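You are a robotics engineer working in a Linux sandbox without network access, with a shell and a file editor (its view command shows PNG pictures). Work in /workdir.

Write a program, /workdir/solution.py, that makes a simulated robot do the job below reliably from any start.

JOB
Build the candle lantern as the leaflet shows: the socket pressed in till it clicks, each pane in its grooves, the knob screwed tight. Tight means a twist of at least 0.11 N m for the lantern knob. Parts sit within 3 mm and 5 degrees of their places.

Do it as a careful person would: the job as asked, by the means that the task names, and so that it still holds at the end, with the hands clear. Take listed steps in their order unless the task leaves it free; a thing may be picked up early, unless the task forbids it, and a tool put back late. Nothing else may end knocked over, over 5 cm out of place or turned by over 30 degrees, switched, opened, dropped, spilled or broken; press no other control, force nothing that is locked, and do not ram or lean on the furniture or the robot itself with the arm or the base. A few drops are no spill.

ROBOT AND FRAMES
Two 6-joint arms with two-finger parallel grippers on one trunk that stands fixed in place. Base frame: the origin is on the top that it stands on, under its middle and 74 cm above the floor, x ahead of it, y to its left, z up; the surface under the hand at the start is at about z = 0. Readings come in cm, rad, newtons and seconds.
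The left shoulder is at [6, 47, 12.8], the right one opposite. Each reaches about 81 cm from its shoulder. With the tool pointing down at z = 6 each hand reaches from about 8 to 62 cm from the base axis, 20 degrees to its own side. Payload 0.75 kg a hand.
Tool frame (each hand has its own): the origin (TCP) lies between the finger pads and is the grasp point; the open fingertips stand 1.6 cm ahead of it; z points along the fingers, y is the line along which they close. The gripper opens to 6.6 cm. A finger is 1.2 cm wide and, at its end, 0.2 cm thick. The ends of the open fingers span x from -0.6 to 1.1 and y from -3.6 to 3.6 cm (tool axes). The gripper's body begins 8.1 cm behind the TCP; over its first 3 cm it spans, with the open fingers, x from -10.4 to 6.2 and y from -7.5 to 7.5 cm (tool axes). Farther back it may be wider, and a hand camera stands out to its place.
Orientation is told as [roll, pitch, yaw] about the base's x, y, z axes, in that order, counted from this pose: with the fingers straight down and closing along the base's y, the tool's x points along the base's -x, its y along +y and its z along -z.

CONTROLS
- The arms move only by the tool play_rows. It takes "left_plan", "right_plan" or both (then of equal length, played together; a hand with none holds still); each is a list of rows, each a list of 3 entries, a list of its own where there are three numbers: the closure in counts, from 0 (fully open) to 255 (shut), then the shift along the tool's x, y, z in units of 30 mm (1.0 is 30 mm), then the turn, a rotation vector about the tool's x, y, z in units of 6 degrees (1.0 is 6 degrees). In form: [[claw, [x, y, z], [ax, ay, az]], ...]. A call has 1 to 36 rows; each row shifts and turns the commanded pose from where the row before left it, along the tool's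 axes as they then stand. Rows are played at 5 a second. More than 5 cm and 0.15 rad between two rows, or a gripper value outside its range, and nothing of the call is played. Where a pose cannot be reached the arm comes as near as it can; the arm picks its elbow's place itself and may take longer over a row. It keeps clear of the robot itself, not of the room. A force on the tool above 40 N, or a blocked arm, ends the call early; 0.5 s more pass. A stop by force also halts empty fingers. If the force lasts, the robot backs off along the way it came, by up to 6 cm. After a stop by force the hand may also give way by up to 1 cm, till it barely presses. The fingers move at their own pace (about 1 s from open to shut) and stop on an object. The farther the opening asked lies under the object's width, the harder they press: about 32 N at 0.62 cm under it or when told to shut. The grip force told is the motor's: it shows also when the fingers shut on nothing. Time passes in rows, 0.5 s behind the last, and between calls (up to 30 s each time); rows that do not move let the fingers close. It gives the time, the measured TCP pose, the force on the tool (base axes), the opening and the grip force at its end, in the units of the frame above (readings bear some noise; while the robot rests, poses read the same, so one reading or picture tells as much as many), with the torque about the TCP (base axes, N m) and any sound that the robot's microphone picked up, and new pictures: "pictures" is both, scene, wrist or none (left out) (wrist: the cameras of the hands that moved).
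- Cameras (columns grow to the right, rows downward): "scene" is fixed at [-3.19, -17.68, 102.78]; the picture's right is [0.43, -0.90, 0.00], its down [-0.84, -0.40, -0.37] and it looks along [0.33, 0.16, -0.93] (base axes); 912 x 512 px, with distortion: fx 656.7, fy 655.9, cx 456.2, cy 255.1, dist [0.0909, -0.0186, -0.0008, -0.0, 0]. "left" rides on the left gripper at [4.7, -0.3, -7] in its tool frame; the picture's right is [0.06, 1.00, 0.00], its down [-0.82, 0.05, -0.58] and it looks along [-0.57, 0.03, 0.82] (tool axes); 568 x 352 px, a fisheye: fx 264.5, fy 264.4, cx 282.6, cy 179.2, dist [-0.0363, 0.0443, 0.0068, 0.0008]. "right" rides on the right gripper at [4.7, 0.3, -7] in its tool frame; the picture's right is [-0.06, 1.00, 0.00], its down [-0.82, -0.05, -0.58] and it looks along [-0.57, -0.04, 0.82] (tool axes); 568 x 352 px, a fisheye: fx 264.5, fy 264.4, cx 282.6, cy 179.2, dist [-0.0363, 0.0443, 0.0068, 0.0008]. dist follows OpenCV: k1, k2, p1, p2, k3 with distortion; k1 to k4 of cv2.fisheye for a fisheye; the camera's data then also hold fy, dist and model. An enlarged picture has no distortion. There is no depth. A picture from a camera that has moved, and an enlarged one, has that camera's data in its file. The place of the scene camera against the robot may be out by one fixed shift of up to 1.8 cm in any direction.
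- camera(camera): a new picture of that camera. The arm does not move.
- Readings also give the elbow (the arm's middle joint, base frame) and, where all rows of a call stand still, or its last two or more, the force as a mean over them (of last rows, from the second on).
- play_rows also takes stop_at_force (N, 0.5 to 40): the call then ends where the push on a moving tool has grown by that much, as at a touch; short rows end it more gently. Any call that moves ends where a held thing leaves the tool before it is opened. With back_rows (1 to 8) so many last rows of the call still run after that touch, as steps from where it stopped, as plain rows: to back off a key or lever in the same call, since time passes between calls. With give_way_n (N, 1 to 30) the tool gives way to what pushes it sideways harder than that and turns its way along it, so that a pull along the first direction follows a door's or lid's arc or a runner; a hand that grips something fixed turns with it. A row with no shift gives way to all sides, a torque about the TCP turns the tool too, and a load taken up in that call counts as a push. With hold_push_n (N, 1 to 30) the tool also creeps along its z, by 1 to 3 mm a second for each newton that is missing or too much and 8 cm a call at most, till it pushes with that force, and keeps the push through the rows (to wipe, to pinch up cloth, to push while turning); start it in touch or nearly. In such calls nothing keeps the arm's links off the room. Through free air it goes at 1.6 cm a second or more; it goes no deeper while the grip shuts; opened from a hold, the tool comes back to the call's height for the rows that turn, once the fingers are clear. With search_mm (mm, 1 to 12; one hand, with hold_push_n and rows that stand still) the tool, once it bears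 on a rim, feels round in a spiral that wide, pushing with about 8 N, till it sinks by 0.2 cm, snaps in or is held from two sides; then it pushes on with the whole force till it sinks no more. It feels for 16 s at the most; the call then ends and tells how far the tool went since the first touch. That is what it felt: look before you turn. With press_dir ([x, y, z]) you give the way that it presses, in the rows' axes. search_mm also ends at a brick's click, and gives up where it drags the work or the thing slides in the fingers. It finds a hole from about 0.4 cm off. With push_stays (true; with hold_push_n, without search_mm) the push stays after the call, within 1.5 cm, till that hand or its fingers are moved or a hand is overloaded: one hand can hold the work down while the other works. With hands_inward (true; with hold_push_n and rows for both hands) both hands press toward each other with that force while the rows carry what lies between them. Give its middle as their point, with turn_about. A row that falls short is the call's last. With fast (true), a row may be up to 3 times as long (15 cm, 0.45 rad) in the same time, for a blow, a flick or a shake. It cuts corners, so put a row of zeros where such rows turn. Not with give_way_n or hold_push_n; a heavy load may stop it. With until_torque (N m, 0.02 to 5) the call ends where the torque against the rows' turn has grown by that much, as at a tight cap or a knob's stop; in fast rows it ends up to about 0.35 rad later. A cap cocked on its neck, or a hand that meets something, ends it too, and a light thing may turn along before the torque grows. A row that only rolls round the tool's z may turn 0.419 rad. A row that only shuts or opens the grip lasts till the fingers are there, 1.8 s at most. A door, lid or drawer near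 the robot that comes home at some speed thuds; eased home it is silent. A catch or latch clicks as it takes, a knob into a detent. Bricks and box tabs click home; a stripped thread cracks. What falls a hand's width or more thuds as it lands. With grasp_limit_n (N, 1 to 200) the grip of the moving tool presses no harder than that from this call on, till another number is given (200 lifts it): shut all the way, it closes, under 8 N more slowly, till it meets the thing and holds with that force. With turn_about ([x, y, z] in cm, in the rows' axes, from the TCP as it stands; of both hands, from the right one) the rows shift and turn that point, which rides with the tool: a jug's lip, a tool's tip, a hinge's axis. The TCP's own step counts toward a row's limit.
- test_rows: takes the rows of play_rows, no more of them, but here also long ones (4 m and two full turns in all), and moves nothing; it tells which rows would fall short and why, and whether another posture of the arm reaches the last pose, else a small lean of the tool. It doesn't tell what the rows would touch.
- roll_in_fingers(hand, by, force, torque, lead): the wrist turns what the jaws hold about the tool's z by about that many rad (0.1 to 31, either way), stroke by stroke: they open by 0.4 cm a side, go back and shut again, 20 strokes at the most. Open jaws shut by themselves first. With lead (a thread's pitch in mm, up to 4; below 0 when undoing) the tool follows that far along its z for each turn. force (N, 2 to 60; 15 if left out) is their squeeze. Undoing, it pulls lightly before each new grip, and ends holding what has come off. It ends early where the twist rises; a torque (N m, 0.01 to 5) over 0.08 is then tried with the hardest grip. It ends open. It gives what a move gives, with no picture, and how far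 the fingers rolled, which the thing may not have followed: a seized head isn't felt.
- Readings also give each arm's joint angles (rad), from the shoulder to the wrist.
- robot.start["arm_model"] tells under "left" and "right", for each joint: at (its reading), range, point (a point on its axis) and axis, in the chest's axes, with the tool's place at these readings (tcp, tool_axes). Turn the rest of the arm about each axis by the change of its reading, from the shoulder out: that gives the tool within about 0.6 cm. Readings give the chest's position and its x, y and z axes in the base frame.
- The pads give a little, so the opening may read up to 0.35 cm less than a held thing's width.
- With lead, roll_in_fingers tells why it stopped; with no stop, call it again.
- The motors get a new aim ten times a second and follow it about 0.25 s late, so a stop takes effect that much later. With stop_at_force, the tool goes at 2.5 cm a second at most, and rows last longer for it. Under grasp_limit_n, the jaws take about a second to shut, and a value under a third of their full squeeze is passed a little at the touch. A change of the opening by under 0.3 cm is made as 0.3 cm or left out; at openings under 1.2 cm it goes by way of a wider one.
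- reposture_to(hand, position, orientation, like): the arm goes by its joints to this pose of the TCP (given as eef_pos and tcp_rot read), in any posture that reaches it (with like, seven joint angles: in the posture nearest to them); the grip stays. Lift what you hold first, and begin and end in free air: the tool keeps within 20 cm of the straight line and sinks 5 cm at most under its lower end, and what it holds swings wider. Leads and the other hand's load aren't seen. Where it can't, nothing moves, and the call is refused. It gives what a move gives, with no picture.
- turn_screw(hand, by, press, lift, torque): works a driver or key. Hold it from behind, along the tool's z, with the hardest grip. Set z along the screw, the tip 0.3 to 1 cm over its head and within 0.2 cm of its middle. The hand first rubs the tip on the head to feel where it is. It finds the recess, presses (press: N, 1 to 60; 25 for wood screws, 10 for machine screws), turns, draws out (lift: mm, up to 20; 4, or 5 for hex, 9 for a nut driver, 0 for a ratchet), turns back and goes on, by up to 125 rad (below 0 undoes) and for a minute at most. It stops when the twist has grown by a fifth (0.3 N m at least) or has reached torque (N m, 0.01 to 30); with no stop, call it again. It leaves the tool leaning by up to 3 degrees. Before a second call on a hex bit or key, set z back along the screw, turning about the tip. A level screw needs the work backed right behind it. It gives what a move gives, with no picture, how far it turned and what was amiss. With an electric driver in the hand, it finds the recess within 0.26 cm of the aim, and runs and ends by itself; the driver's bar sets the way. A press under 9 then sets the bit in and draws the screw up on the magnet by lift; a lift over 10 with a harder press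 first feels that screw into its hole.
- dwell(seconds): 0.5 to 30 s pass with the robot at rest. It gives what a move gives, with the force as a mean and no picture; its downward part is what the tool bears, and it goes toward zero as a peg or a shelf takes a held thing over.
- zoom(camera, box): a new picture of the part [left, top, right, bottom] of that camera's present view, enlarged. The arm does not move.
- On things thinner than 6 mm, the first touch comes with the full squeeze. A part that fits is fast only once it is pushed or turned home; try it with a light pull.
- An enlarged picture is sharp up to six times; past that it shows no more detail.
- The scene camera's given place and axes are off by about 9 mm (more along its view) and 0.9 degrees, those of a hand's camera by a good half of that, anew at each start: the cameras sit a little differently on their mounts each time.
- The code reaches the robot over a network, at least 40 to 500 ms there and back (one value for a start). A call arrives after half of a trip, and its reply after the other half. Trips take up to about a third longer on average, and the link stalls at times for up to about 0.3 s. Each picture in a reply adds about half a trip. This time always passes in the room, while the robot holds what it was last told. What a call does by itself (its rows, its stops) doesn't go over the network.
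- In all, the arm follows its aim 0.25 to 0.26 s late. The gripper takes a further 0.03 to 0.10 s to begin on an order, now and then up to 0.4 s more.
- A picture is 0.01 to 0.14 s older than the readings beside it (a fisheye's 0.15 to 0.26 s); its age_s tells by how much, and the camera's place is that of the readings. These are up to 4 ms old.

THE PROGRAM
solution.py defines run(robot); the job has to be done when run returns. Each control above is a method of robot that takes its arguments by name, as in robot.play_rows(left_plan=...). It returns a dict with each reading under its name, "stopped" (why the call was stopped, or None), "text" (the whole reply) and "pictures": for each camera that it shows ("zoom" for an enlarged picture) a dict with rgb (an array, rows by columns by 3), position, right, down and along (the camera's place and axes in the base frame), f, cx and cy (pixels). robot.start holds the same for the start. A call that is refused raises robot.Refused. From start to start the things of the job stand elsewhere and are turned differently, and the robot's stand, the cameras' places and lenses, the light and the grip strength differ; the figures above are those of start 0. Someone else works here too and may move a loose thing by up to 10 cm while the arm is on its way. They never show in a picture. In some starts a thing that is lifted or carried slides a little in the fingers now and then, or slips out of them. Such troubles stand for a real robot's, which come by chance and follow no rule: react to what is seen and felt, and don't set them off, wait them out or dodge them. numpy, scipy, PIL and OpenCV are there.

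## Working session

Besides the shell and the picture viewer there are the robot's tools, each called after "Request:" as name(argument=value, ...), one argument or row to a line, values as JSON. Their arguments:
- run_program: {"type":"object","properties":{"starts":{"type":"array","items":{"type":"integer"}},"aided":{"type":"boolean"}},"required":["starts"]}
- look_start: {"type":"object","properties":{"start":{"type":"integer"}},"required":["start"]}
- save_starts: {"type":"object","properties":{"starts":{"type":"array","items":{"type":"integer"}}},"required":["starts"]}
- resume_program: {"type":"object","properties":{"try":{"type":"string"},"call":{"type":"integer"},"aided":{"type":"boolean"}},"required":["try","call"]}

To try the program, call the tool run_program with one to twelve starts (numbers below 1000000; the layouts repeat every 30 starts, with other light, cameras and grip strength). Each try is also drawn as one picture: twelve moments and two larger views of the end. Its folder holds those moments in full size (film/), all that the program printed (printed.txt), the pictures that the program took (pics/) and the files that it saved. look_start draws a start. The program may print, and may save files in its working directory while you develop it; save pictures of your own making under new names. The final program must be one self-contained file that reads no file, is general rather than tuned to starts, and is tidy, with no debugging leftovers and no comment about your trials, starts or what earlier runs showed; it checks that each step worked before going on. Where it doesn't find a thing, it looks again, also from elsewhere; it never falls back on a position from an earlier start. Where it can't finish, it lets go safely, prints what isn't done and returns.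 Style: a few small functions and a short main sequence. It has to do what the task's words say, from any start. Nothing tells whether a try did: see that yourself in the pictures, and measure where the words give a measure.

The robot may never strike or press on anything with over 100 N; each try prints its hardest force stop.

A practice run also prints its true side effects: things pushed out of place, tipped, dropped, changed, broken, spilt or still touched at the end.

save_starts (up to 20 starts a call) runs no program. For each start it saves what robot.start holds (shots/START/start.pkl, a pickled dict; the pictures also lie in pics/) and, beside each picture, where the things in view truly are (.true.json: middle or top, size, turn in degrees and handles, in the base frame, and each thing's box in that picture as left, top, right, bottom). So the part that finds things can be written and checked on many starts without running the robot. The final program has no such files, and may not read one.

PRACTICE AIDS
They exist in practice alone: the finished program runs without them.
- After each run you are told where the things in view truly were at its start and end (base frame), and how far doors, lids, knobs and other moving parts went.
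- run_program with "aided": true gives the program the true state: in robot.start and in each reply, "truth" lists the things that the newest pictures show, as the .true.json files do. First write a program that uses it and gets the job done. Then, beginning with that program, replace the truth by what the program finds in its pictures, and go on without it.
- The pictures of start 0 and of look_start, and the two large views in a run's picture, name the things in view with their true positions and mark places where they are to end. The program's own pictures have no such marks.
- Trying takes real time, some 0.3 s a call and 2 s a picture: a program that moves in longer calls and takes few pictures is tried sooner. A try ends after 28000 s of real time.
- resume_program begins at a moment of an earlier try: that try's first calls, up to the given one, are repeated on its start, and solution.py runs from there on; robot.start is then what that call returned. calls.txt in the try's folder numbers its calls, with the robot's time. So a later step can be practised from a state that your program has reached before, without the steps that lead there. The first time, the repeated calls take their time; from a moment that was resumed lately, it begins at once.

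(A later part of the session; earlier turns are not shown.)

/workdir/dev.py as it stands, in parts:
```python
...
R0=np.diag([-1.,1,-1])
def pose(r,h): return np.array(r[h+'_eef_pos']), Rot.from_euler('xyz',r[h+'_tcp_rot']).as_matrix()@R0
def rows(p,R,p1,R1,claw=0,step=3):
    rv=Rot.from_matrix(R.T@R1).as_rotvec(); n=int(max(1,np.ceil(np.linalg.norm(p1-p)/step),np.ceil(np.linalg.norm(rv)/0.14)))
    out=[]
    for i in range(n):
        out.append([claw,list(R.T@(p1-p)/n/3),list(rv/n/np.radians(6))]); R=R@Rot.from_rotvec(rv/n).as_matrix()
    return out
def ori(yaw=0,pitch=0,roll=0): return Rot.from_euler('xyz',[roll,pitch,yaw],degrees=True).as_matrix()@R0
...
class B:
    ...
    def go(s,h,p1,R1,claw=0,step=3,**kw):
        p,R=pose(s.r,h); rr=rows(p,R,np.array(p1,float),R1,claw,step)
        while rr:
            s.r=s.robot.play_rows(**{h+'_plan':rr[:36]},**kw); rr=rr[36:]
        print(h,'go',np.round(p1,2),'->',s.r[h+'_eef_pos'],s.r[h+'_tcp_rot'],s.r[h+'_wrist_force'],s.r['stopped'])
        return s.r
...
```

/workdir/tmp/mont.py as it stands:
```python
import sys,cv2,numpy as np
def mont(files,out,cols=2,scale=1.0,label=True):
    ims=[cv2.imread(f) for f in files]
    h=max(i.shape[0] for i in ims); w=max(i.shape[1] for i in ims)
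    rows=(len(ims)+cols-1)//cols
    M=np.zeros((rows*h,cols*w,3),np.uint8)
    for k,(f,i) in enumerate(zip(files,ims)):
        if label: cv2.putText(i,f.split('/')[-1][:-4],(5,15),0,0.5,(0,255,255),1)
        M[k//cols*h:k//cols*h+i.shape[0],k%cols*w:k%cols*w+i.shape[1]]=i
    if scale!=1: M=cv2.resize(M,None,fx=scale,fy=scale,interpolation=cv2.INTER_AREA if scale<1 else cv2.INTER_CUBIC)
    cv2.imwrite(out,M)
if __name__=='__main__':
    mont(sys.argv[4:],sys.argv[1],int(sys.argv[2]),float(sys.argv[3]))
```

Request:
run_program(
  starts=[1],
)

```text
start 1: the program ran to its end; ended at 41 s after 35 calls; force stops 0; side effects: none; picture: runs/006_start1/film.png
truly, at the start (base frame, cm): lantern base middle [48.2, -49.8, 1.1], turned -88.0 degrees; votive candle middle [39.0, -6.4, 2.9], turned 11.0 degrees; grooved post middle [25.5, 18.9, 5.5], turned 90.0 degrees; amber pane middle [38.5, 18.8, 4.4], turned 0.0 degrees; grooved post middle [25.5, 14.3, 5.5], turned 90.0 degrees; amber pane middle [38.5, 14.4, 4.4], turned 0.0 degrees; grooved post middle [25.5, 9.7, 5.5], turned 90.0 degrees; amber pane middle [38.5, 9.8, 4.4], turned 0.0 degrees; grooved post middle [25.5, 5.1, 5.5], turned 90.0 degrees; amber pane middle [38.5, 5.0, 4.4], turned 0.0 degrees; crown frame middle [32.9, -21.3, 0.9], turned -152.0 degrees; lantern roof middle [21.4, -59.9, 3.4], turned 9.0 degrees; copper cowl middle [19.5, -24.2, 0.8], turned -115.0 degrees; candle socket middle [23.7, -6.0, 1.3], turned -11.0 degrees; lantern knob middle [16.4, -14.4, 1.2], turned 37.0 degrees; lantern leaflet middle [60.0, -15.7, 13.3], turned -86.0 degrees
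truly, at the end (base frame, cm): lantern base middle [48.2, -49.8, 1.1], turned -88.0 degrees; votive candle middle [39.0, -6.4, 2.9], turned 11.0 degrees; grooved post middle [25.5, 18.9, 5.5], turned 90.0 degrees; amber pane middle [38.5, 18.8, 4.4], turned 0.0 degrees; grooved post middle [25.5, 14.3, 5.5], turned 90.0 degrees; amber pane middle [38.5, 14.4, 4.4], turned 0.0 degrees; grooved post middle [25.5, 9.7, 5.5], turned 90.0 degrees; amber pane middle [38.5, 9.8, 4.4], turned 0.0 degrees; grooved post middle [25.5, 5.1, 5.5], turned 90.0 degrees; amber pane middle [38.5, 5.0, 4.4], turned 0.0 degrees; crown frame middle [32.9, -21.3, 0.9], turned -152.0 degrees; lantern roof middle [21.4, -59.9, 3.4], turned 9.0 degrees; copper cowl middle [19.5, -24.2, 0.8], turned -115.0 degrees; candle socket middle [23.7, -6.1, 1.3], turned -11.0 degrees; lantern knob middle [16.4, -14.4, 1.2], turned 37.0 degrees; wick bridge middle [34.5, 44.0, 0.8], turned -90.0 degrees
right go [ 30 -50  28] -> [30.15, -49.92, 27.74] [0.006, 0.01, 0.0] [4.2, -0.9, 3.0] None
left go [27.   9.7 20. ] -> [26.86, 9.58, 19.65] [0.012, 0.009, 0.004] [3.7, -5.8, 2.5] None
left go [27.   9.7 14. ] -> [26.96, 9.57, 14.56] [-0.014, -0.008, -0.003] [1.7, -3.1, 0.5] None
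left go [30.2  9.7 14. ] -> [30.24, 10.08, 14.03] [-0.004, -0.002, 0.003] [-3.2, 3.6, -1.7] None
left go [20.   9.7 14. ] -> [20.24, 9.42, 13.57] [0.016, 0.004, -0.007] [1.6, -4.9, 0.3] None
left go [34.   9.7 14. ] -> [33.89, 10.07, 14.56] [-0.011, -0.004, 0.009] [-3.2, 5.5, -1.7] None
left go [34 30 24] -> [34.14, 29.71, 23.6] [-0.007, 0.007, -0.003] [4.4, -2.8, 1.3] None
right go [ 30 -30  15] -> [30.1, -30.14, 15.6] [-0.002, -0.012, 0.002] [0.1, 0.2, 0.9] None
right go [23.7 -6.   6. ] -> [23.69, -6.34, 5.36] [-0.01, -0.002, -0.002] [-0.4, -3.4, 0.2] None
right go [ 16.4 -14.4   6. ] -> [16.39, -14.11, 5.69] [-0.014, 0.002, 0.004] [1.1, 4.0, -1.1] None
right go [ 19.5 -24.2   6. ] -> [19.54, -24.12, 6.07] [0.009, 0.004, -0.003] [1.8, 3.7, 0.2] None
right go [ 32.9 -21.3   9. ] -> [32.64, -21.29, 9.24] [0.014, -0.004, -0.005] [-1.9, -2.6, 0.5] None
right go [ 48.2 -49.8   9. ] -> [48.12, -49.57, 8.98] [0.007, 0.007, 0.003] [-3.4, 1.0, -0.1] None
right go [ 30 -60  14] -> [30.56, -60.21, 13.73] [0.005, 0.004, 0.0] [3.0, -2.5, -0.5] None
right go [ 21.4 -59.9  12. ] -> [21.37, -59.69, 12.15] [0.005, -0.005, 0.002] [2.1, -2.3, 0.2] None
```

```bash
cd /workdir; ls runs/006_start1/pics/*.png; python3 tmp/mont.py tmp/a.png 3 1 $(ls runs/006_start1/pics/*zoom.png);  python3 tmp/mont.py tmp/b.png 3 1 $(ls runs/006_start1/pics/*{left,right}.png | grep -v 000_)
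```

```text
runs/006_start1/pics/000_left.png
runs/006_start1/pics/000_right.png
runs/006_start1/pics/000_scene.png
runs/006_start1/pics/005_left.png
runs/006_start1/pics/006_zoom.png
runs/006_start1/pics/008_left.png
runs/006_start1/pics/009_zoom.png
runs/006_start1/pics/011_left.png
runs/006_start1/pics/013_zoom.png
runs/006_start1/pics/015_left.png
runs/006_start1/pics/016_zoom.png
runs/006_start1/pics/022_right.png
runs/006_start1/pics/023_zoom.png
runs/006_start1/pics/025_right.png
runs/006_start1/pics/026_zoom.png
runs/006_start1/pics/029_right.png
runs/006_start1/pics/030_zoom.png
runs/006_start1/pics/032_right.png
runs/006_start1/pics/033_zoom.png
runs/006_start1/pics/036_right.png
runs/006_start1/pics/037_zoom.png
runs/006_start1/pics/041_right.png
runs/006_start1/pics/042_zoom.png
```

View /workdir/tmp/a.png

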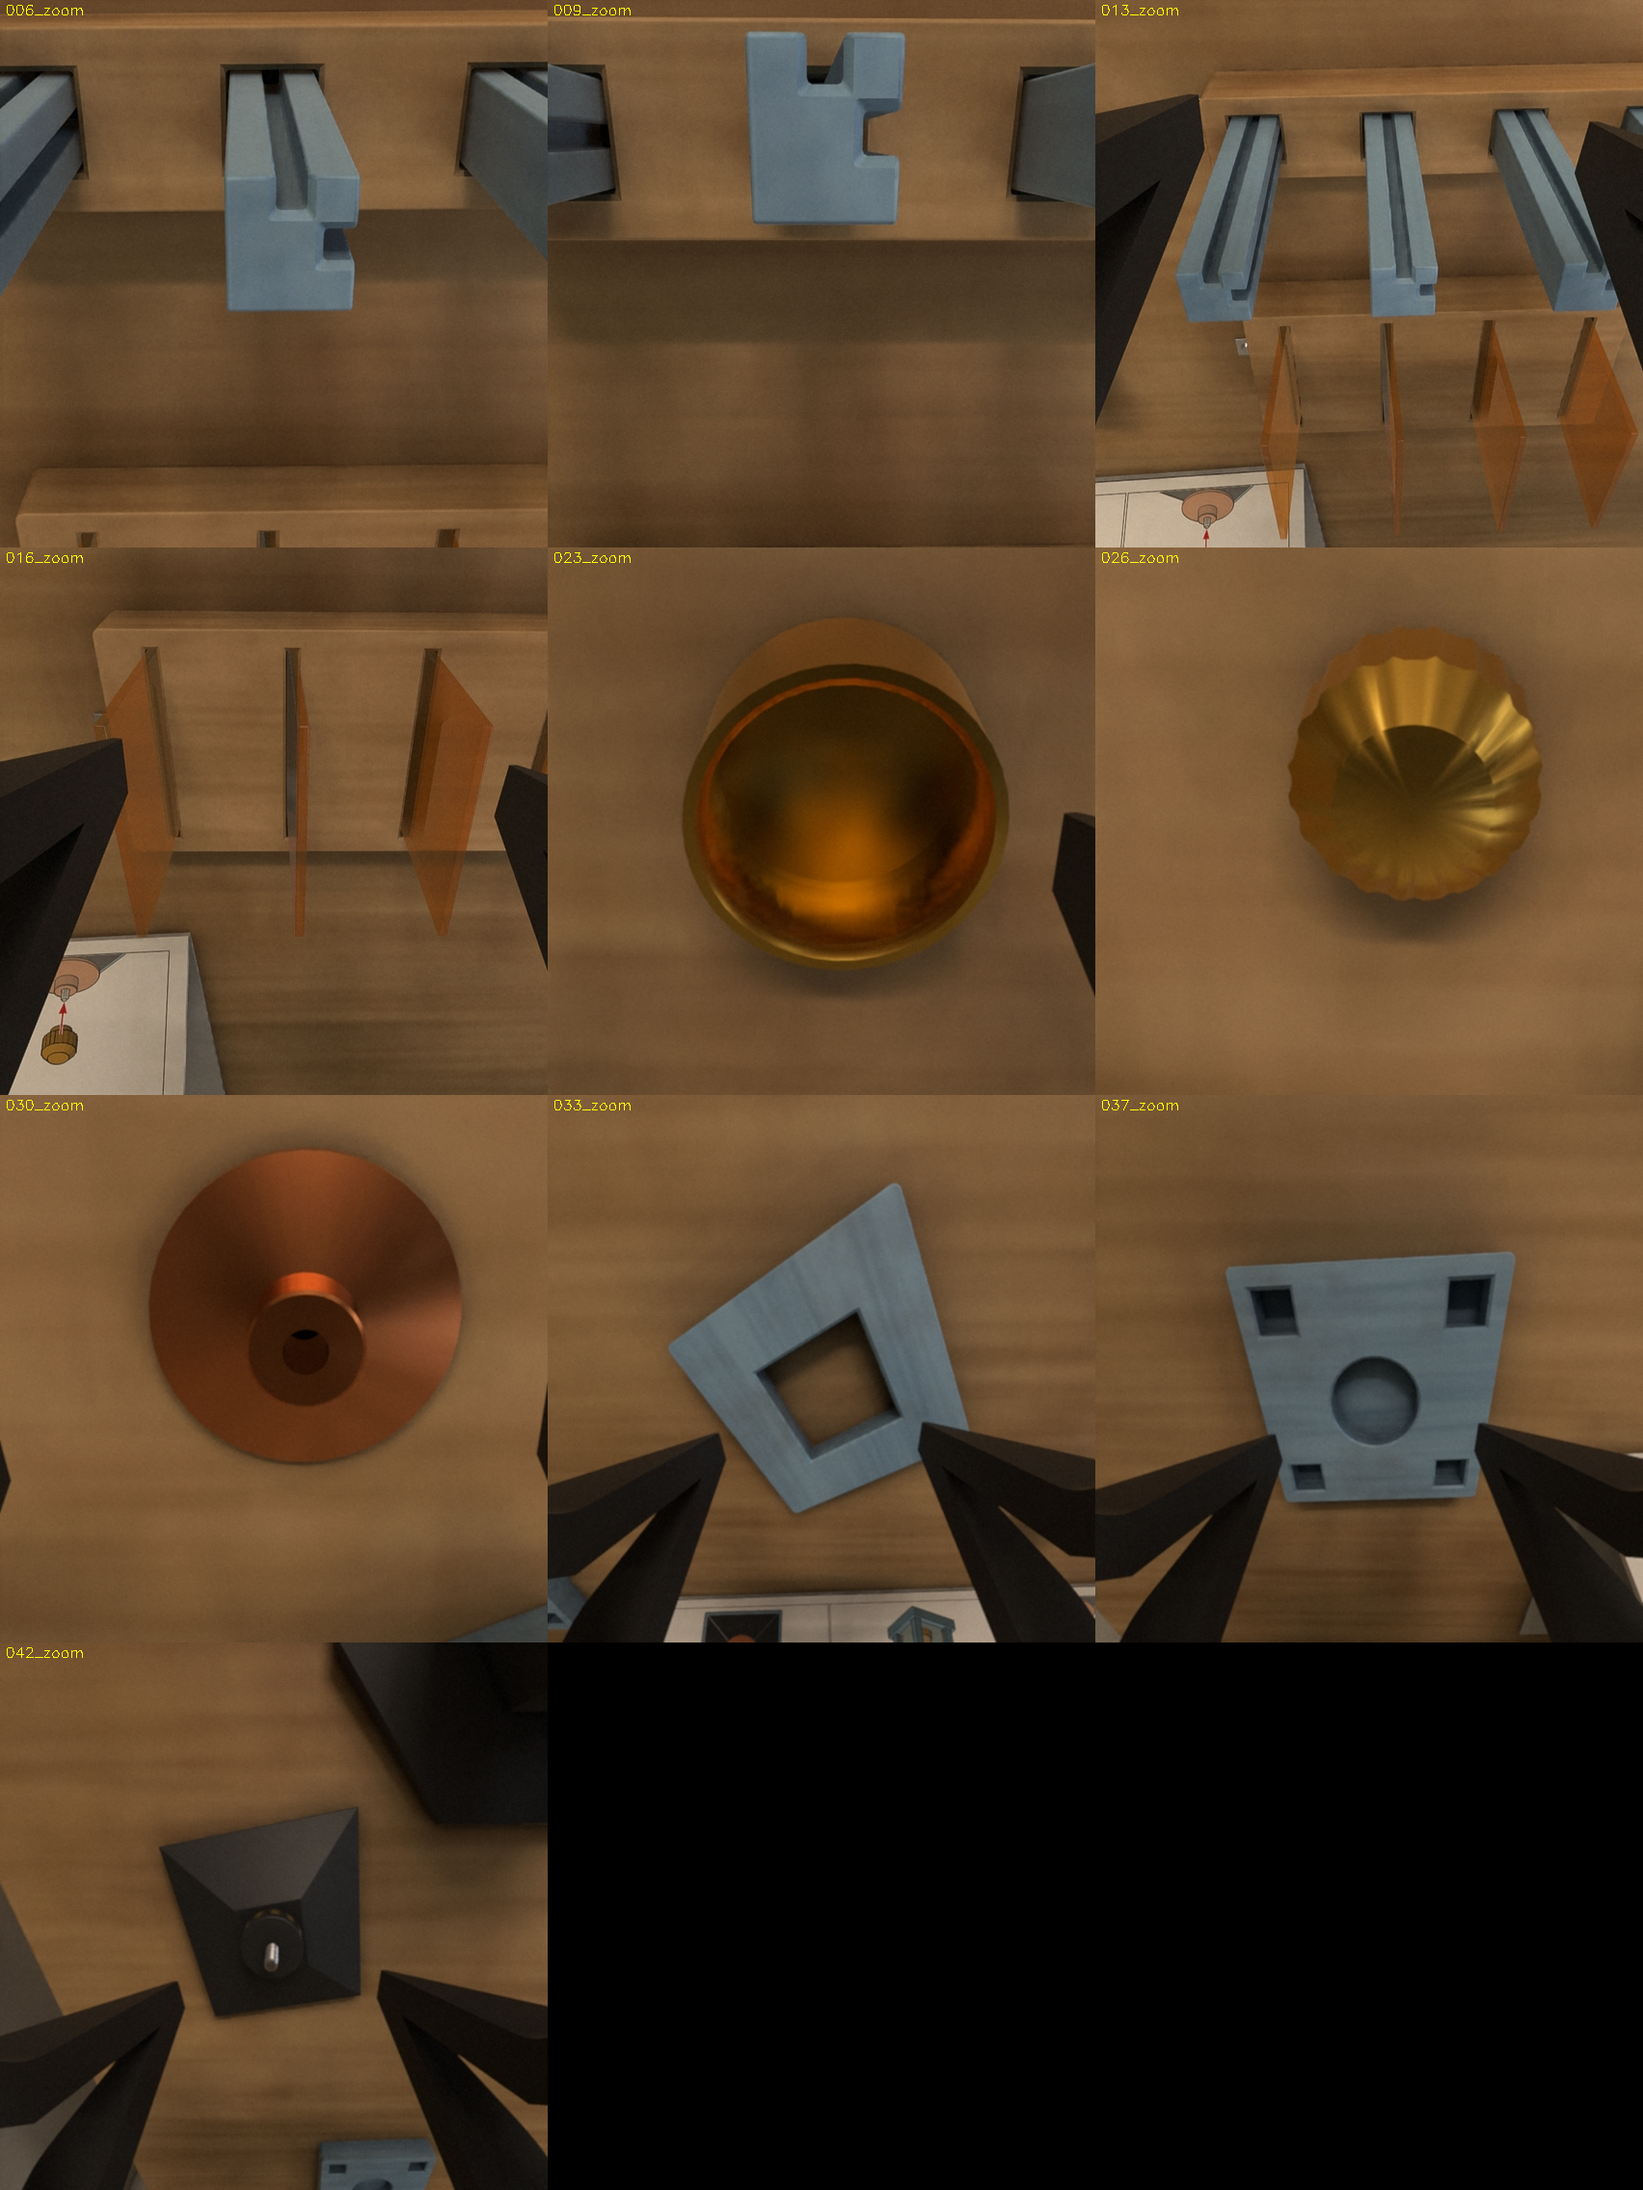

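View /workdir/tmp/b.png

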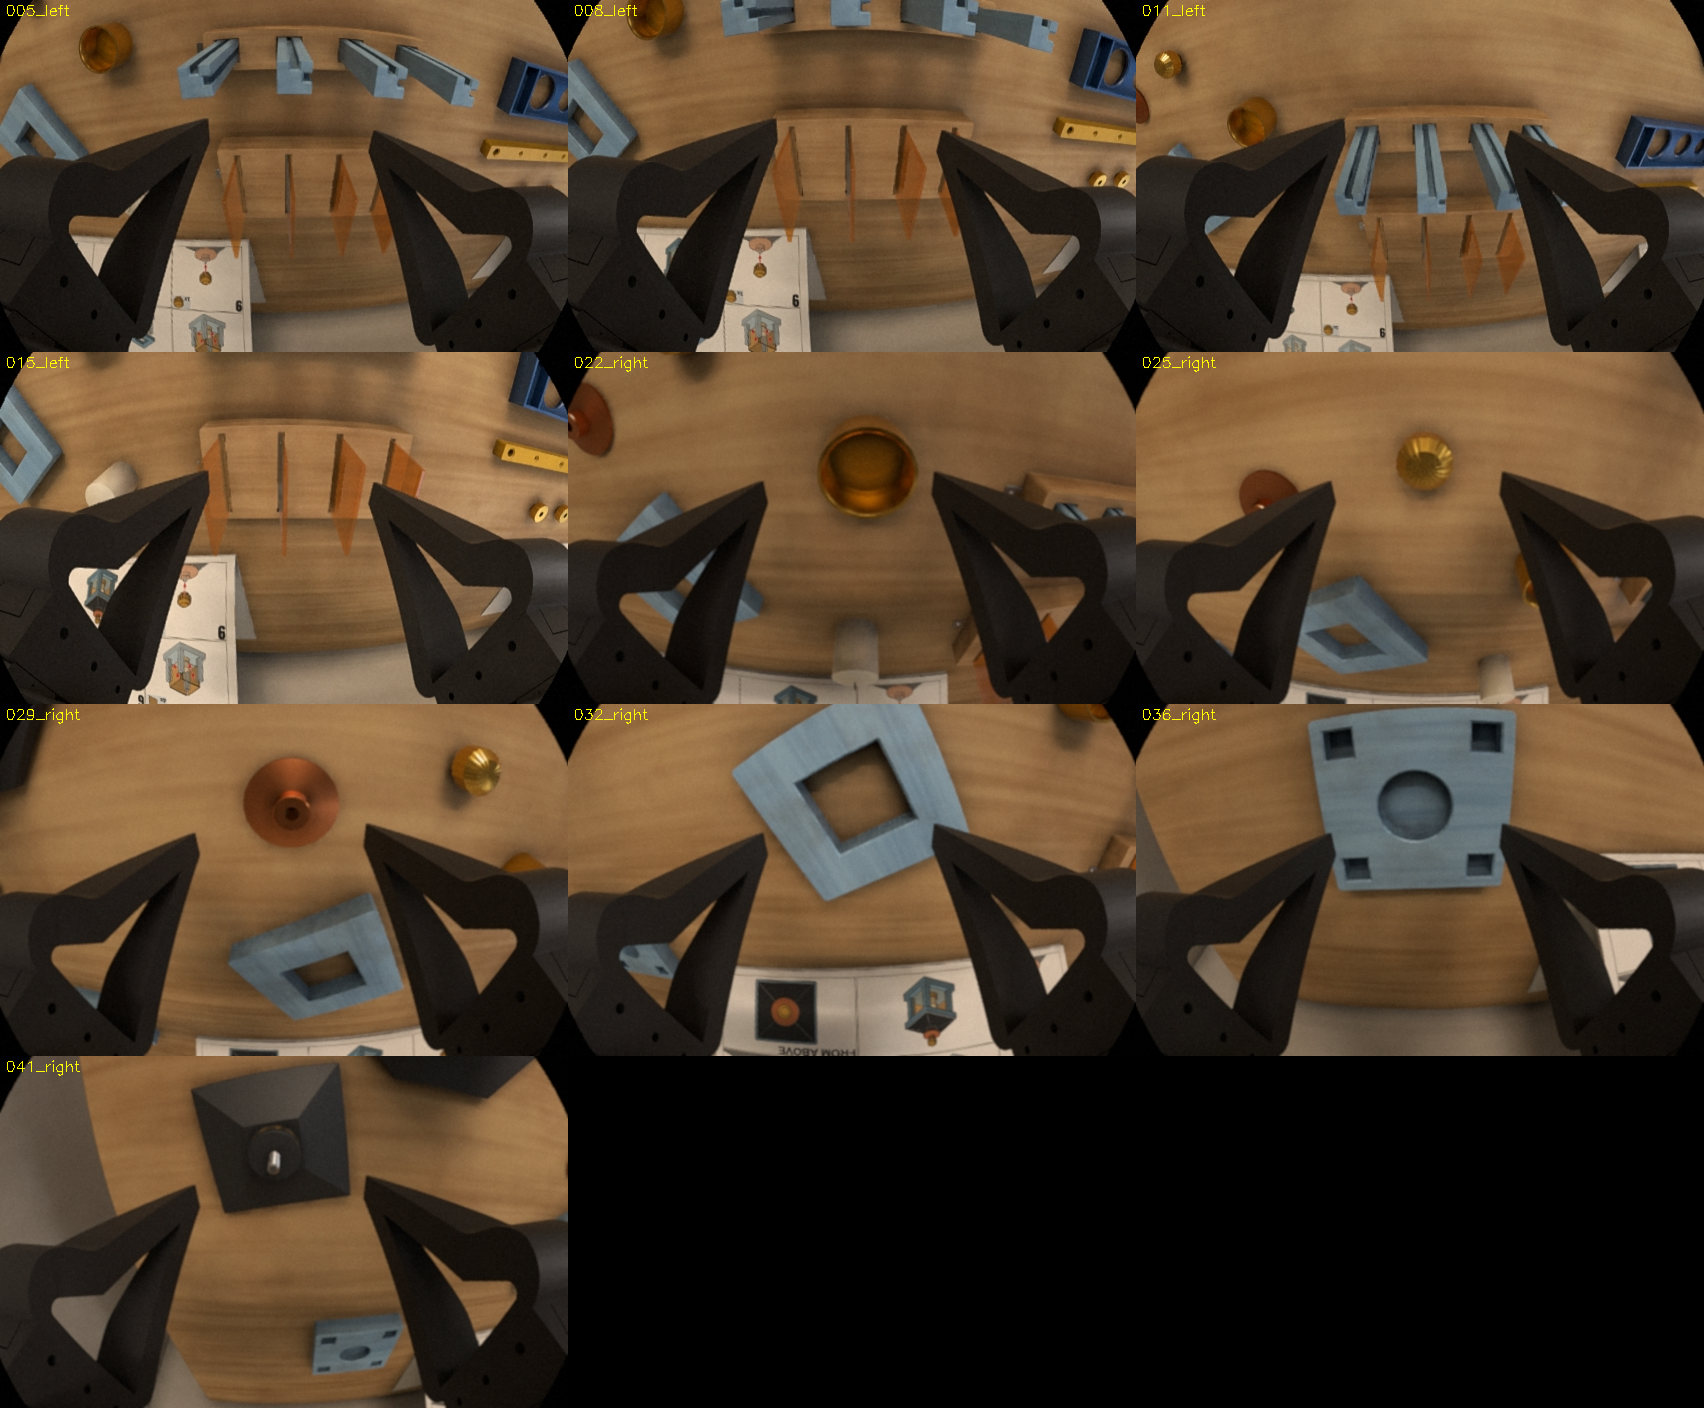

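```bash
cd /workdir; for f in 006_zoom 037_zoom 036_right 026_zoom; do cat runs/006_start1/pics/$f.json; echo; done; python3 -c "import torch" ; python3 -c "import numba"; python3 -c "import mujoco"; python3 -c "import matplotlib; print(matplotlib.__version__)"; python3 --version
cat > solution.py <<'E'
import sys; sys.path.insert(0,'/workdir')
from dev import *
def run(robot):
    t0=time.time()
    r=robot.start; log=[]
    for h in ['left']:
        p,R=pose(r,h)
        def mv(p1,R1,tag,extra=0,**kw):
            nonlocal p,R
            r=robot.play_rows(**{h+'_plan':rows(p,R,p1,R1)+[[0,[0,0,0],[0,0,0]]]*extra},**kw); p,R=p1,R1
            pm,Rm=pose(r,h)
            print(tag,np.round(p,2),'err',np.round(pm-p,2),np.round(np.degrees(Rot.from_matrix(Rm@R.T).as_rotvec()),2),r[h+'_wrist_force'],r[h+'_joint angles'],r['time'],round(time.time()-t0,1))
        mv(np.array([20,0,18.]),R0,'go')
        for i in range(3): mv(p,R,'stay')
        for ax in range(3):
            for sg,n in ((1,8),(-1,12)):
                for i in range(n): mv(p+np.eye(3)[ax]*0.1*sg,R,'ax%d'%ax)
E
```

```text
{"position": [22.36, 9.4, 21.41], "right": [-0.0557, 0.9984, -0.0142], "down": [0.8116, 0.0535, 0.5818], "along": [0.5816, 0.0209, -0.8133], "f": 945.5, "cx": 256.4, "cy": 638.9, "age_s": 0.229}
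{"position": [43.38, -49.4, 16.03], "right": [0.0555, 0.9985, 0.0074], "down": [0.8204, -0.0498, 0.5697], "along": [0.5692, -0.0255, -0.8218], "f": 308.9, "cx": 294.2, "cy": 413.6, "age_s": 0.228}
{"position": [43.38, -49.4, 16.03], "right": [0.0556, 0.9985, 0.0074], "down": [0.8204, -0.0498, 0.5696], "along": [0.5691, -0.0256, -0.8219], "f": 264.5, "cx": 282.6, "cy": 179.2, "fy": 264.4, "dist": [-0.0363, 0.0443, 0.0068, 0.0008], "model": "fisheye", "age_s": 0.243}
{"position": [11.61, -13.84, 12.68], "right": [0.0564, 0.9983, -0.0137], "down": [0.8182, -0.0383, 0.5737], "along": [0.5722, -0.0435, -0.819], "f": 1171.4, "cx": 301.5, "cy": 547.7, "age_s": 0.243}
Python 3.13.15
Traceback (most recent call last):
  File "<string>", line 1, in <module>
    import torch
ModuleNotFoundError: No module named 'torch'
Traceback (most recent call last):
  File "<string>", line 1, in <module>
    import numba
ModuleNotFoundError: No module named 'numba'
Traceback (most recent call last):
  File "<string>", line 1, in <module>
    import matplotlib; print(matplotlib.__version__)
    ^^^^^^^^^^^^^^^^^
ModuleNotFoundError: No module named 'matplotlib'
```

Request:
run_program(
  starts=[0],
  aided=true,
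)

```text
start 0: the program ran to its end; ended at 54 s after 64 calls; force stops 0; side effects: none; picture: runs/007_start0/film.png
truly, at the start (base frame, cm): lantern base middle [18.2, 2.6, 1.1], turned 154.0 degrees; votive candle middle [35.5, 5.1, 2.9], turned -1.0 degrees; grooved post middle [25.5, 33.9, 5.5], turned 90.0 degrees; amber pane middle [38.5, 33.8, 4.4], turned 0.0 degrees; grooved post middle [25.5, 29.3, 5.5], turned 90.0 degrees; amber pane middle [38.5, 29.4, 4.4], turned 0.0 degrees; grooved post middle [25.5, 24.7, 5.5], turned 90.0 degrees; amber pane middle [38.5, 24.8, 4.4], turned 0.0 degrees; grooved post middle [25.5, 20.1, 5.5], turned 90.0 degrees; amber pane middle [38.5, 20.0, 4.4], turned 0.0 degrees; crown frame middle [23.9, -26.3, 0.9], turned 60.0 degrees; lantern roof middle [24.3, -43.8, 3.4], turned -69.0 degrees; copper cowl middle [43.4, -26.4, 0.8], turned -65.0 degrees; candle socket middle [30.5, -2.6, 1.3], turned 53.0 degrees; lantern knob middle [37.2, -7.0, 1.2], turned 24.0 degrees; wick bridge middle [34.5, 59.0, 0.8], turned -90.0 degrees
truly, at the end (base frame, cm): lantern base middle [18.2, 2.6, 1.1], turned 154.0 degrees; votive candle middle [35.5, 5.1, 2.9], turned -1.0 degrees; grooved post middle [25.5, 33.9, 5.5], turned 90.0 degrees; amber pane middle [38.5, 33.8, 4.4], turned 0.0 degrees; grooved post middle [25.5, 29.3, 5.5], turned 90.0 degrees; amber pane middle [38.5, 29.4, 4.4], turned 0.0 degrees; grooved post middle [25.5, 24.7, 5.5], turned 90.0 degrees; amber pane middle [38.5, 24.8, 4.4], turned 0.0 degrees; grooved post middle [25.5, 20.1, 5.5], turned 90.0 degrees; amber pane middle [38.5, 20.0, 4.4], turned 0.0 degrees; crown frame middle [23.9, -26.3, 0.9], turned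 60.0 degrees; lantern roof middle [24.3, -43.8, 3.4], turned -69.0 degrees; copper cowl middle [43.4, -26.4, 0.8], turned -65.0 degrees; candle socket middle [30.5, -2.6, 1.3], turned 53.0 degrees; lantern knob middle [37.2, -7.0, 1.2], turned 24.0 degrees; lantern leaflet middle [62.1, 1.4, 13.3], turned -89.0 degrees
] 39.3 26.6
ax2 [19.6 -0.4 18.3] err [2.63 6.01 1.26] [ 0.8  -0.29  0.12] [-2.6, 5.1, -2.7] [1.201, 0.304, 0.0, 1.271, -0.009, 1.578, 1.201] 40.1 27.5
ax2 [19.6 -0.4 18.4] err [2.63 6.05 1.24] [ 0.8  -0.29  0.12] [-2.9, 5.0, -2.4] [1.201, 0.304, 0.0, 1.267, -0.009, 1.581, 1.201] 40.9 28.0
ax2 [19.6 -0.4 18.5] err [2.63 6.07 1.25] [ 0.92 -0.23  0.12] [-1.6, 4.4, -1.6] [1.201, 0.304, 0.0, 1.264, -0.009, 1.587, 1.201] 41.7 28.5
ax2 [19.6 -0.4 18.6] err [2.63 6.07 1.16] [ 0.92 -0.29  0.12] [-1.6, 4.0, -2.1] [1.201, 0.304, 0.0, 1.264, -0.009, 1.588, 1.201] 42.5 29.1
ax2 [19.6 -0.4 18.7] err [2.61 6.01 1.3 ] [ 0.8  -0.29  0.12] [-1.9, 5.6, -2.4] [1.201, 0.305, 0.0, 1.255, -0.009, 1.593, 1.201] 43.3 29.6
ax2 [19.6 -0.4 18.8] err [2.62 6.04 1.26] [ 0.92 -0.29  0.12] [-1.0, 5.0, -2.4] [1.201, 0.305, 0.0, 1.253, -0.009, 1.597, 1.201] 44.1 30.1
ax2 [19.6 -0.4 18.7] err [2.63 6.01 1.4 ] [ 0.8  -0.29  0.12] [-1.6, 4.1, -1.2] [1.201, 0.305, 0.0, 1.251, -0.009, 1.597, 1.201] 44.9 30.5
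ax2 [19.6 -0.4 18.6] err [2.64 6.   1.5 ] [ 0.8  -0.29  0.12] [-0.7, 0.1, 0.2] [1.201, 0.305, 0.0, 1.251, -0.009, 1.597, 1.201] 45.7 31.3
ax2 [19.6 -0.4 18.5] err [2.67 5.93 1.58] [ 0.63 -0.4   0.12] [-0.5, -1.0, 1.0] [1.201, 0.305, 0.0, 1.251, -0.009, 1.593, 1.201] 46.5 31.8
ax2 [19.6 -0.4 18.4] err [2.68 5.86 1.66] [ 0.4  -0.4   0.12] [0.7, -2.8, 2.1] [1.201, 0.305, 0.0, 1.251, -0.009, 1.588, 1.201] 47.3 32.4
ax2 [19.6 -0.4 18.3] err [2.7  5.88 1.58] [ 0.52 -0.4   0.  ] [0.5, -1.8, 2.0] [1.201, 0.305, 0.0, 1.257, -0.009, 1.583, 1.201] 48.1 32.9
ax2 [19.6 -0.4 18.2] err [2.71 5.87 1.66] [ 0.4 -0.4  0. ] [0.6, -1.8, 1.4] [1.201, 0.305, 0.0, 1.258, -0.009, 1.583, 1.201] 48.9 33.4
ax2 [19.6 -0.4 18.1] err [2.71 5.87 1.75] [ 0.4 -0.4  0. ] [-0.5, -1.0, 0.9] [1.201, 0.305, 0.0, 1.258, -0.009, 1.583, 1.201] 49.8 33.9
ax2 [19.6 -0.4 18. ] err [2.72 5.78 1.83] [ 0.29 -0.52  0.  ] [0.8, -2.0, 2.1] [1.201, 0.305, 0.0, 1.258, -0.009, 1.578, 1.201] 50.6 34.5
ax2 [19.6 -0.4 17.9] err [2.7  5.85 1.69] [ 0.4  -0.52  0.06] [-0.9, -2.0, 1.8] [1.201, 0.305, 0.0, 1.267, -0.009, 1.573, 1.201] 51.4 35.3
ax2 [19.6 -0.4 17.8] err [2.68 5.86 1.64] [ 0.4  -0.52  0.06] [0.6, -2.2, 2.2] [1.201, 0.305, 0.0, 1.272, -0.009, 1.569, 1.201] 52.2 35.8
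ax2 [19.6 -0.4 17.7] err [2.71 5.85 1.67] [ 0.52 -0.4   0.06] [0.8, -2.2, 1.6] [1.201, 0.305, 0.0, 1.274, -0.009, 1.567, 1.201] 53.0 36.3
ax2 [19.6 -0.4 17.6] err [2.72 5.8  1.75] [ 0.29 -0.52  0.  ] [0.8, -0.9, 2.4] [1.201, 0.305, 0.0, 1.274, -0.009, 1.562, 1.201] 53.8 36.8
```

```bash
cd /workdir; cat $(ls -d runs/* | tail -1)/printed.txt
```

```text
go [20.  0. 18.] err [3.09 6.03 1.41] [ 0.92 -0.18 -0.4 ] [-3.6, 5.4, -2.9] [1.18, 0.304, 0.0, 1.274, -0.009, 1.578, 1.173] 3.0 2.0
stay [20.  0. 18.] err [3.11 6.   1.41] [ 0.86 -0.17 -0.11] [-1.7, 4.4, -0.6] [1.18, 0.305, 0.0, 1.274, -0.009, 1.576, 1.178] 3.8 2.5
stay [20.  0. 18.] err [3.11 5.99 1.42] [ 0.86 -0.17 -0.11] [-1.4, 3.7, -1.2] [1.18, 0.305, 0.0, 1.272, -0.009, 1.576, 1.178] 4.6 3.1
stay [20.  0. 18.] err [3.12 5.98 1.43] [ 0.86 -0.17 -0.11] [-0.9, 2.9, -0.8] [1.18, 0.305, 0.0, 1.272, -0.009, 1.576, 1.178] 5.4 3.6
ax0 [20.1  0.  18. ] err [3.02 5.97 1.44] [ 0.8  -0.17 -0.11] [-2.0, 3.1, -0.5] [1.18, 0.305, 0.0, 1.272, -0.009, 1.576, 1.178] 6.2 4.9
ax0 [20.2  0.  18. ] err [3.02 5.97 1.46] [ 0.8  -0.23  0.06] [-1.9, 2.0, -0.2] [1.176, 0.305, 0.0, 1.272, -0.009, 1.574, 1.178] 7.0 5.5
ax0 [20.3  0.  18. ] err [2.93 5.96 1.46] [ 0.69 -0.29  0.12] [-0.9, 3.0, 1.1] [1.176, 0.305, 0.0, 1.272, -0.009, 1.574, 1.178] 7.8 6.1
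ax0 [20.4  0.  18. ] err [2.83 5.95 1.46] [ 0.69 -0.29  0.12] [-1.2, 2.9, -0.5] [1.176, 0.305, 0.0, 1.271, -0.009, 1.574, 1.178] 8.6 6.7
ax0 [20.5  0.  18. ] err [2.74 5.95 1.46] [ 0.69 -0.29  0.12] [-1.0, 3.5, -0.7] [1.176, 0.305, 0.0, 1.271, -0.009, 1.574, 1.178] 9.4 7.2
ax0 [20.6  0.  18. ] err [2.64 5.94 1.46] [ 0.69 -0.29  0.12] [-0.4, 1.7, -0.2] [1.176, 0.305, 0.0, 1.271, -0.009, 1.574, 1.178] 10.2 7.7
ax0 [20.7  0.  18. ] err [2.55 5.94 1.46] [ 0.69 -0.29  0.12] [-2.6, 1.8, -0.5] [1.176, 0.307, 0.0, 1.271, -0.009, 1.574, 1.178] 11.0 8.2
ax0 [20.8  0.  18. ] err [2.45 5.93 1.46] [ 0.69 -0.29  0.12] [-0.8, 2.0, 0.5] [1.176, 0.307, 0.0, 1.271, -0.009, 1.574, 1.178] 11.8 9.2
ax0 [20.7  0.  18. ] err [2.56 5.93 1.46] [ 0.69 -0.29  0.12] [-0.9, 3.8, -1.5] [1.176, 0.307, 0.0, 1.271, -0.009, 1.574, 1.178] 12.6 9.7
ax0 [20.6  0.  18. ] err [2.66 5.92 1.46] [ 0.69 -0.29  0.12] [-1.7, 3.4, -0.9] [1.176, 0.307, 0.0, 1.271, -0.009, 1.574, 1.178] 13.4 10.2
ax0 [20.5  0.  18. ] err [2.67 5.89 1.45] [ 0.69 -0.29  0.12] [0.5, -0.5, 0.4] [1.178, 0.307, 0.0, 1.271, -0.009, 1.574, 1.18] 14.3 10.6
ax0 [20.4  0.  18. ] err [2.7  5.86 1.43] [ 0.69 -0.29  0.12] [1.1, -1.5, 0.9] [1.18, 0.307, 0.0, 1.271, -0.009, 1.574, 1.182] 15.1 11.1
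ax0 [20.3  0.  18. ] err [2.73 5.84 1.45] [ 0.69 -0.29  0.12] [1.3, -1.2, 1.1] [1.183, 0.307, 0.0, 1.271, -0.009, 1.574, 1.183] 15.9 11.5
ax0 [20.2  0.  18. ] err [2.75 5.79 1.42] [ 0.69 -0.29  0.12] [0.5, -1.0, 1.6] [1.185, 0.307, 0.0, 1.271, -0.009, 1.573, 1.185] 16.7 11.9
ax0 [20.1  0.  18. ] err [2.73 5.76 1.41] [ 0.69 -0.29  0.12] [1.8, -2.5, 0.7] [1.187, 0.307, 0.0, 1.272, -0.009, 1.573, 1.189] 17.5 12.7
ax0 [20.  0. 18.] err [2.76 5.78 1.31] [ 0.8  -0.23  0.12] [2.7, -4.6, 1.9] [1.189, 0.307, 0.0, 1.276, -0.009, 1.573, 1.19] 18.3 13.1
ax0 [19.9  0.  18. ] err [2.83 5.78 1.3 ] [ 0.8  -0.23  0.12] [2.8, -4.0, 2.7] [1.19, 0.305, 0.0, 1.276, -0.009, 1.573, 1.19] 19.1 13.6
ax0 [19.8  0.  18. ] err [2.78 5.78 1.21] [ 0.92 -0.23  0.12] [1.4, -3.8, 2.2] [1.192, 0.305, 0.0, 1.279, -0.009, 1.571, 1.194] 19.9 14.0
ax0 [19.7  0.  18. ] err [2.72 5.77 1.16] [ 0.97 -0.23  0.12] [2.0, -4.6, 1.9] [1.196, 0.305, 0.0, 1.281, -0.009, 1.571, 1.196] 20.7 14.5
ax0 [19.6  0.  18. ] err [2.73 5.76 1.05] [ 1.09 -0.06  0.12] [1.7, -4.6, 1.6] [1.197, 0.305, 0.0, 1.286, -0.009, 1.567, 1.199] 21.5 15.0
ax1 [19.6  0.1 18. ] err [2.69 5.7  0.94] [ 1.2  -0.06  0.12] [2.0, -5.6, 1.6] [1.197, 0.305, 0.0, 1.29, -0.009, 1.567, 1.199] 22.3 15.5
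ax1 [19.6  0.2 18. ] err [2.7  5.65 0.84] [ 1.32 -0.11  0.12] [2.4, -5.8, 2.3] [1.197, 0.305, 0.0, 1.293, -0.009, 1.566, 1.199] 23.1 16.4
ax1 [19.6  0.3 18. ] err [2.65 5.66 0.7 ] [1.49 0.   0.11] [2.7, -7.2, 1.6] [1.197, 0.304, 0.0, 1.3, -0.009, 1.564, 1.199] 23.9 16.9
ax1 [19.6  0.4 18. ] err [2.65 5.58 0.75] [1.49 0.   0.11] [2.8, -5.6, 1.9] [1.197, 0.302, 0.0, 1.302, -0.009, 1.564, 1.199] 24.7 17.4
ax1 [19.6  0.5 18. ] err [2.59 5.62 0.72] [1.49 0.   0.11] [2.4, -6.5, 1.3] [1.197, 0.297, 0.0, 1.309, -0.009, 1.56, 1.197] 25.6 18.0
ax1 [19.6  0.6 18. ] err [2.61 5.67 0.7 ] [1.49 0.   0.11] [3.2, -5.8, 1.4] [1.197, 0.291, 0.0, 1.316, -0.009, 1.557, 1.197] 26.4 18.5
ax1 [19.6  0.7 18. ] err [2.61 5.58 0.74] [1.49 0.   0.11] [1.5, -6.3, 0.4] [1.197, 0.291, 0.0, 1.318, -0.009, 1.557, 1.197] 27.2 19.1
ax1 [19.6  0.8 18. ] err [2.59 5.65 0.72] [1.49 0.   0.11] [2.7, -6.6, 1.1] [1.196, 0.286, 0.0, 1.325, -0.009, 1.555, 1.197] 28.0 19.6
ax1 [19.6  0.7 18. ] err [2.59 5.75 0.73] [1.49 0.   0.11] [2.0, -3.6, 0.8] [1.196, 0.286, 0.0, 1.325, -0.009, 1.555, 1.197] 28.8 20.4
ax1 [19.6  0.6 18. ] err [2.59 5.86 0.74] [1.49 0.   0.11] [0.8, -2.5, -0.8] [1.196, 0.286, 0.0, 1.325, -0.009, 1.555, 1.197] 29.6 20.9
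ax1 [19.6  0.5 18. ] err [2.59 5.95 0.76] [1.43 0.   0.11] [-1.4, 1.1, -1.9] [1.196, 0.284, 0.0, 1.325, -0.009, 1.555, 1.197] 30.4 21.3
ax1 [19.6  0.4 18. ] err [2.6  5.97 0.9 ] [ 1.32 -0.11  0.12] [-1.3, 3.1, -2.3] [1.196, 0.284, 0.0, 1.319, -0.009, 1.557, 1.197] 31.2 21.7
ax1 [19.6  0.3 18. ] err [2.64 6.04 1.07] [ 1.09 -0.17  0.12] [-1.3, 2.3, -2.3] [1.196, 0.284, 0.0, 1.314, -0.009, 1.559, 1.197] 32.0 22.2
ax1 [19.6  0.2 18. ] err [2.64 6.05 1.15] [ 1.03 -0.17  0.12] [-1.4, 4.0, -2.3] [1.196, 0.284, 0.0, 1.312, -0.009, 1.56, 1.197] 32.8 22.7
ax1 [19.6  0.1 18. ] err [2.67 6.05 1.38] [ 0.69 -0.29  0.06] [-2.4, 5.5, -1.7] [1.196, 0.284, 0.0, 1.304, -0.009, 1.562, 1.197] 33.6 23.2
ax1 [19.6  0.  18. ] err [2.62 6.08 1.4 ] [ 0.69 -0.29  0.06] [-1.4, 6.1, -2.2] [1.197, 0.286, 0.0, 1.302, -0.009, 1.562, 1.197] 34.5 24.1
ax1 [19.6 -0.1 18. ] err [2.67 6.07 1.39] [ 0.69 -0.29  0.06] [-1.8, 5.2, -2.5] [1.197, 0.293, 0.0, 1.293, -0.009, 1.566, 1.197] 35.3 24.6
ax1 [19.6 -0.2 18. ] err [2.63 6.1  1.37] [ 0.69 -0.29  0.06] [-1.9, 5.3, -2.5] [1.199, 0.293, 0.0, 1.292, -0.009, 1.566, 1.199] 36.1 25.0
ax1 [19.6 -0.3 18. ] err [2.65 6.07 1.31] [ 0.69 -0.29  0.06] [-2.2, 5.1, -2.5] [1.199, 0.298, 0.0, 1.286, -0.009, 1.567, 1.199] 36.9 25.4
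ax1 [19.6 -0.4 18. ] err [2.66 6.13 1.36] [ 0.69 -0.29  0.06] [-3.7, 5.5, -1.5] [1.199, 0.3, 0.0, 1.283, -0.009, 1.569, 1.199] 37.7 25.8
ax2 [19.6 -0.4 18.1] err [2.63 6.04 1.35] [ 0.69 -0.29  0.06] [-1.5, 4.5, -1.9] [1.201, 0.302, 0.0, 1.278, -0.009, 1.573, 1.201] 38.5 26.1
ax2 [19.6 -0.4 18.2] err [2.64 5.98 1.33] [ 0.69 -0.29  0.06] [-1.4, 5.3, -2.1] [1.201, 0.304, 0.0, 1.271, -0.009, 1.576, 1.201] 39.3 26.6
ax2 [19.6 -0.4 18.3] err [2.63 6.01 1.26] [ 0.8  -0.29  0.12] [-2.6, 5.1, -2.7] [1.201, 0.304, 0.0, 1.271, -0.009, 1.578, 1.201] 40.1 27.5
ax2 [19.6 -0.4 18.4] err [2.63 6.05 1.24] [ 0.8  -0.29  0.12] [-2.9, 5.0, -2.4] [1.201, 0.304, 0.0, 1.267, -0.009, 1.581, 1.201] 40.9 28.0
ax2 [19.6 -0.4 18.5] err [2.63 6.07 1.25] [ 0.92 -0.23  0.12] [-1.6, 4.4, -1.6] [1.201, 0.304, 0.0, 1.264, -0.009, 1.587, 1.201] 41.7 28.5
ax2 [19.6 -0.4 18.6] err [2.63 6.07 1.16] [ 0.92 -0.29  0.12] [-1.6, 4.0, -2.1] [1.201, 0.304, 0.0, 1.264, -0.009, 1.588, 1.201] 42.5 29.1
ax2 [19.6 -0.4 18.7] err [2.61 6.01 1.3 ] [ 0.8  -0.29  0.12] [-1.9, 5.6, -2.4] [1.201, 0.305, 0.0, 1.255, -0.009, 1.593, 1.201] 43.3 29.6
ax2 [19.6 -0.4 18.8] err [2.62 6.04 1.26] [ 0.92 -0.29  0.12] [-1.0, 5.0, -2.4] [1.201, 0.305, 0.0, 1.253, -0.009, 1.597, 1.201] 44.1 30.1
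ax2 [19.6 -0.4 18.7] err [2.63 6.01 1.4 ] [ 0.8  -0.29  0.12] [-1.6, 4.1, -1.2] [1.201, 0.305, 0.0, 1.251, -0.009, 1.597, 1.201] 44.9 30.5
ax2 [19.6 -0.4 18.6] err [2.64 6.   1.5 ] [ 0.8  -0.29  0.12] [-0.7, 0.1, 0.2] [1.201, 0.305, 0.0, 1.251, -0.009, 1.597, 1.201] 45.7 31.3
ax2 [19.6 -0.4 18.5] err [2.67 5.93 1.58] [ 0.63 -0.4   0.12] [-0.5, -1.0, 1.0] [1.201, 0.305, 0.0, 1.251, -0.009, 1.593, 1.201] 46.5 31.8
ax2 [19.6 -0.4 18.4] err [2.68 5.86 1.66] [ 0.4  -0.4   0.12] [0.7, -2.8, 2.1] [1.201, 0.305, 0.0, 1.251, -0.009, 1.588, 1.201] 47.3 32.4
ax2 [19.6 -0.4 18.3] err [2.7  5.88 1.58] [ 0.52 -0.4   0.  ] [0.5, -1.8, 2.0] [1.201, 0.305, 0.0, 1.257, -0.009, 1.583, 1.201] 48.1 32.9
ax2 [19.6 -0.4 18.2] err [2.71 5.87 1.66] [ 0.4 -0.4  0. ] [0.6, -1.8, 1.4] [1.201, 0.305, 0.0, 1.258, -0.009, 1.583, 1.201] 48.9 33.4
ax2 [19.6 -0.4 18.1] err [2.71 5.87 1.75] [ 0.4 -0.4  0. ] [-0.5, -1.0, 0.9] [1.201, 0.305, 0.0, 1.258, -0.009, 1.583, 1.201] 49.8 33.9
ax2 [19.6 -0.4 18. ] err [2.72 5.78 1.83] [ 0.29 -0.52  0.  ] [0.8, -2.0, 2.1] [1.201, 0.305, 0.0, 1.258, -0.009, 1.578, 1.201] 50.6 34.5
ax2 [19.6 -0.4 17.9] err [2.7  5.85 1.69] [ 0.4  -0.52  0.06] [-0.9, -2.0, 1.8] [1.201, 0.305, 0.0, 1.267, -0.009, 1.573, 1.201] 51.4 35.3
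ax2 [19.6 -0.4 17.8] err [2.68 5.86 1.64] [ 0.4  -0.52  0.06] [0.6, -2.2, 2.2] [1.201, 0.305, 0.0, 1.272, -0.009, 1.569, 1.201] 52.2 35.8
ax2 [19.6 -0.4 17.7] err [2.71 5.85 1.67] [ 0.52 -0.4   0.06] [0.8, -2.2, 1.6] [1.201, 0.305, 0.0, 1.274, -0.009, 1.567, 1.201] 53.0 36.3
ax2 [19.6 -0.4 17.6] err [2.72 5.8  1.75] [ 0.29 -0.52  0.  ] [0.8, -0.9, 2.4] [1.201, 0.305, 0.0, 1.274, -0.009, 1.562, 1.201] 53.8 36.8
```

```bash
cd /workdir; cat > solution.py <<'E'
import sys; sys.path.insert(0,'/workdir')
from dev import *
def run(robot):
    b=B(robot); b.go('right',[25,-45,28],R0)
    r=robot.start; log=[]; rng=np.random.default_rng(0)
    h='left'
    p,R=pose(r,h)
    def mv(p1,R1,tag,extra=0,step=3,**kw):
        nonlocal p,R
        r=robot.play_rows(**{h+'_plan':rows(p,R,p1,R1,0,step)+[[0,[0,0,0],[0,0,0]]]*extra},**kw); p,R=p1,R1
        log.append((tag,p,R,{k:v for k,v in r.items() if k not in('pictures',)}))
        if len(r['text'])>720: print(tag,r['text'][:100],r['text'][-300:])
        return r
    mv(np.array([20,2,18.]),R0,'go')
    for i in range(2): mv(p,R,'stay')
    for ax in range(3):
        for sg,n in ((1,8),(-1,12)):
            for i in range(n): mv(p+np.eye(3)[ax]*0.12*sg,R,'ax%d'%ax)
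    for i in range(40):
        mv(np.array([20,2,16.])+rng.normal(size=3)*[1,1,1],ori(*rng.normal(size=3)*2),'rand',step=[3,0.5][i%2])
        if i%8==0: mv(p,R,'stay',extra=10)
    pickle.dump(log,open('log.pkl','wb'))
    views=[]
    for i in range(24):
        yaw=[0,-45,-90,-135,45,90][i%6]; z=[8,14,20,12][i//6]
        Rt=ori(yaw,*(rng.normal(size=2)*(0,0,0,10)[i//6]))
        mv(np.array([18.2,2.6,z])-Rt[:,0]*(-0.5+0.25*(z-8))+rng.normal(size=3)*0.7,Rt,'view')
        r=robot.zoom(camera=h,box=[284-125,0,284+125,250])
        views.append((log[-1],r['pictures']['zoom']))
    pickle.dump(views,open('views.pkl','wb'))
    print(log[-1][3]['text'])
E
```

```text
(no output)
```

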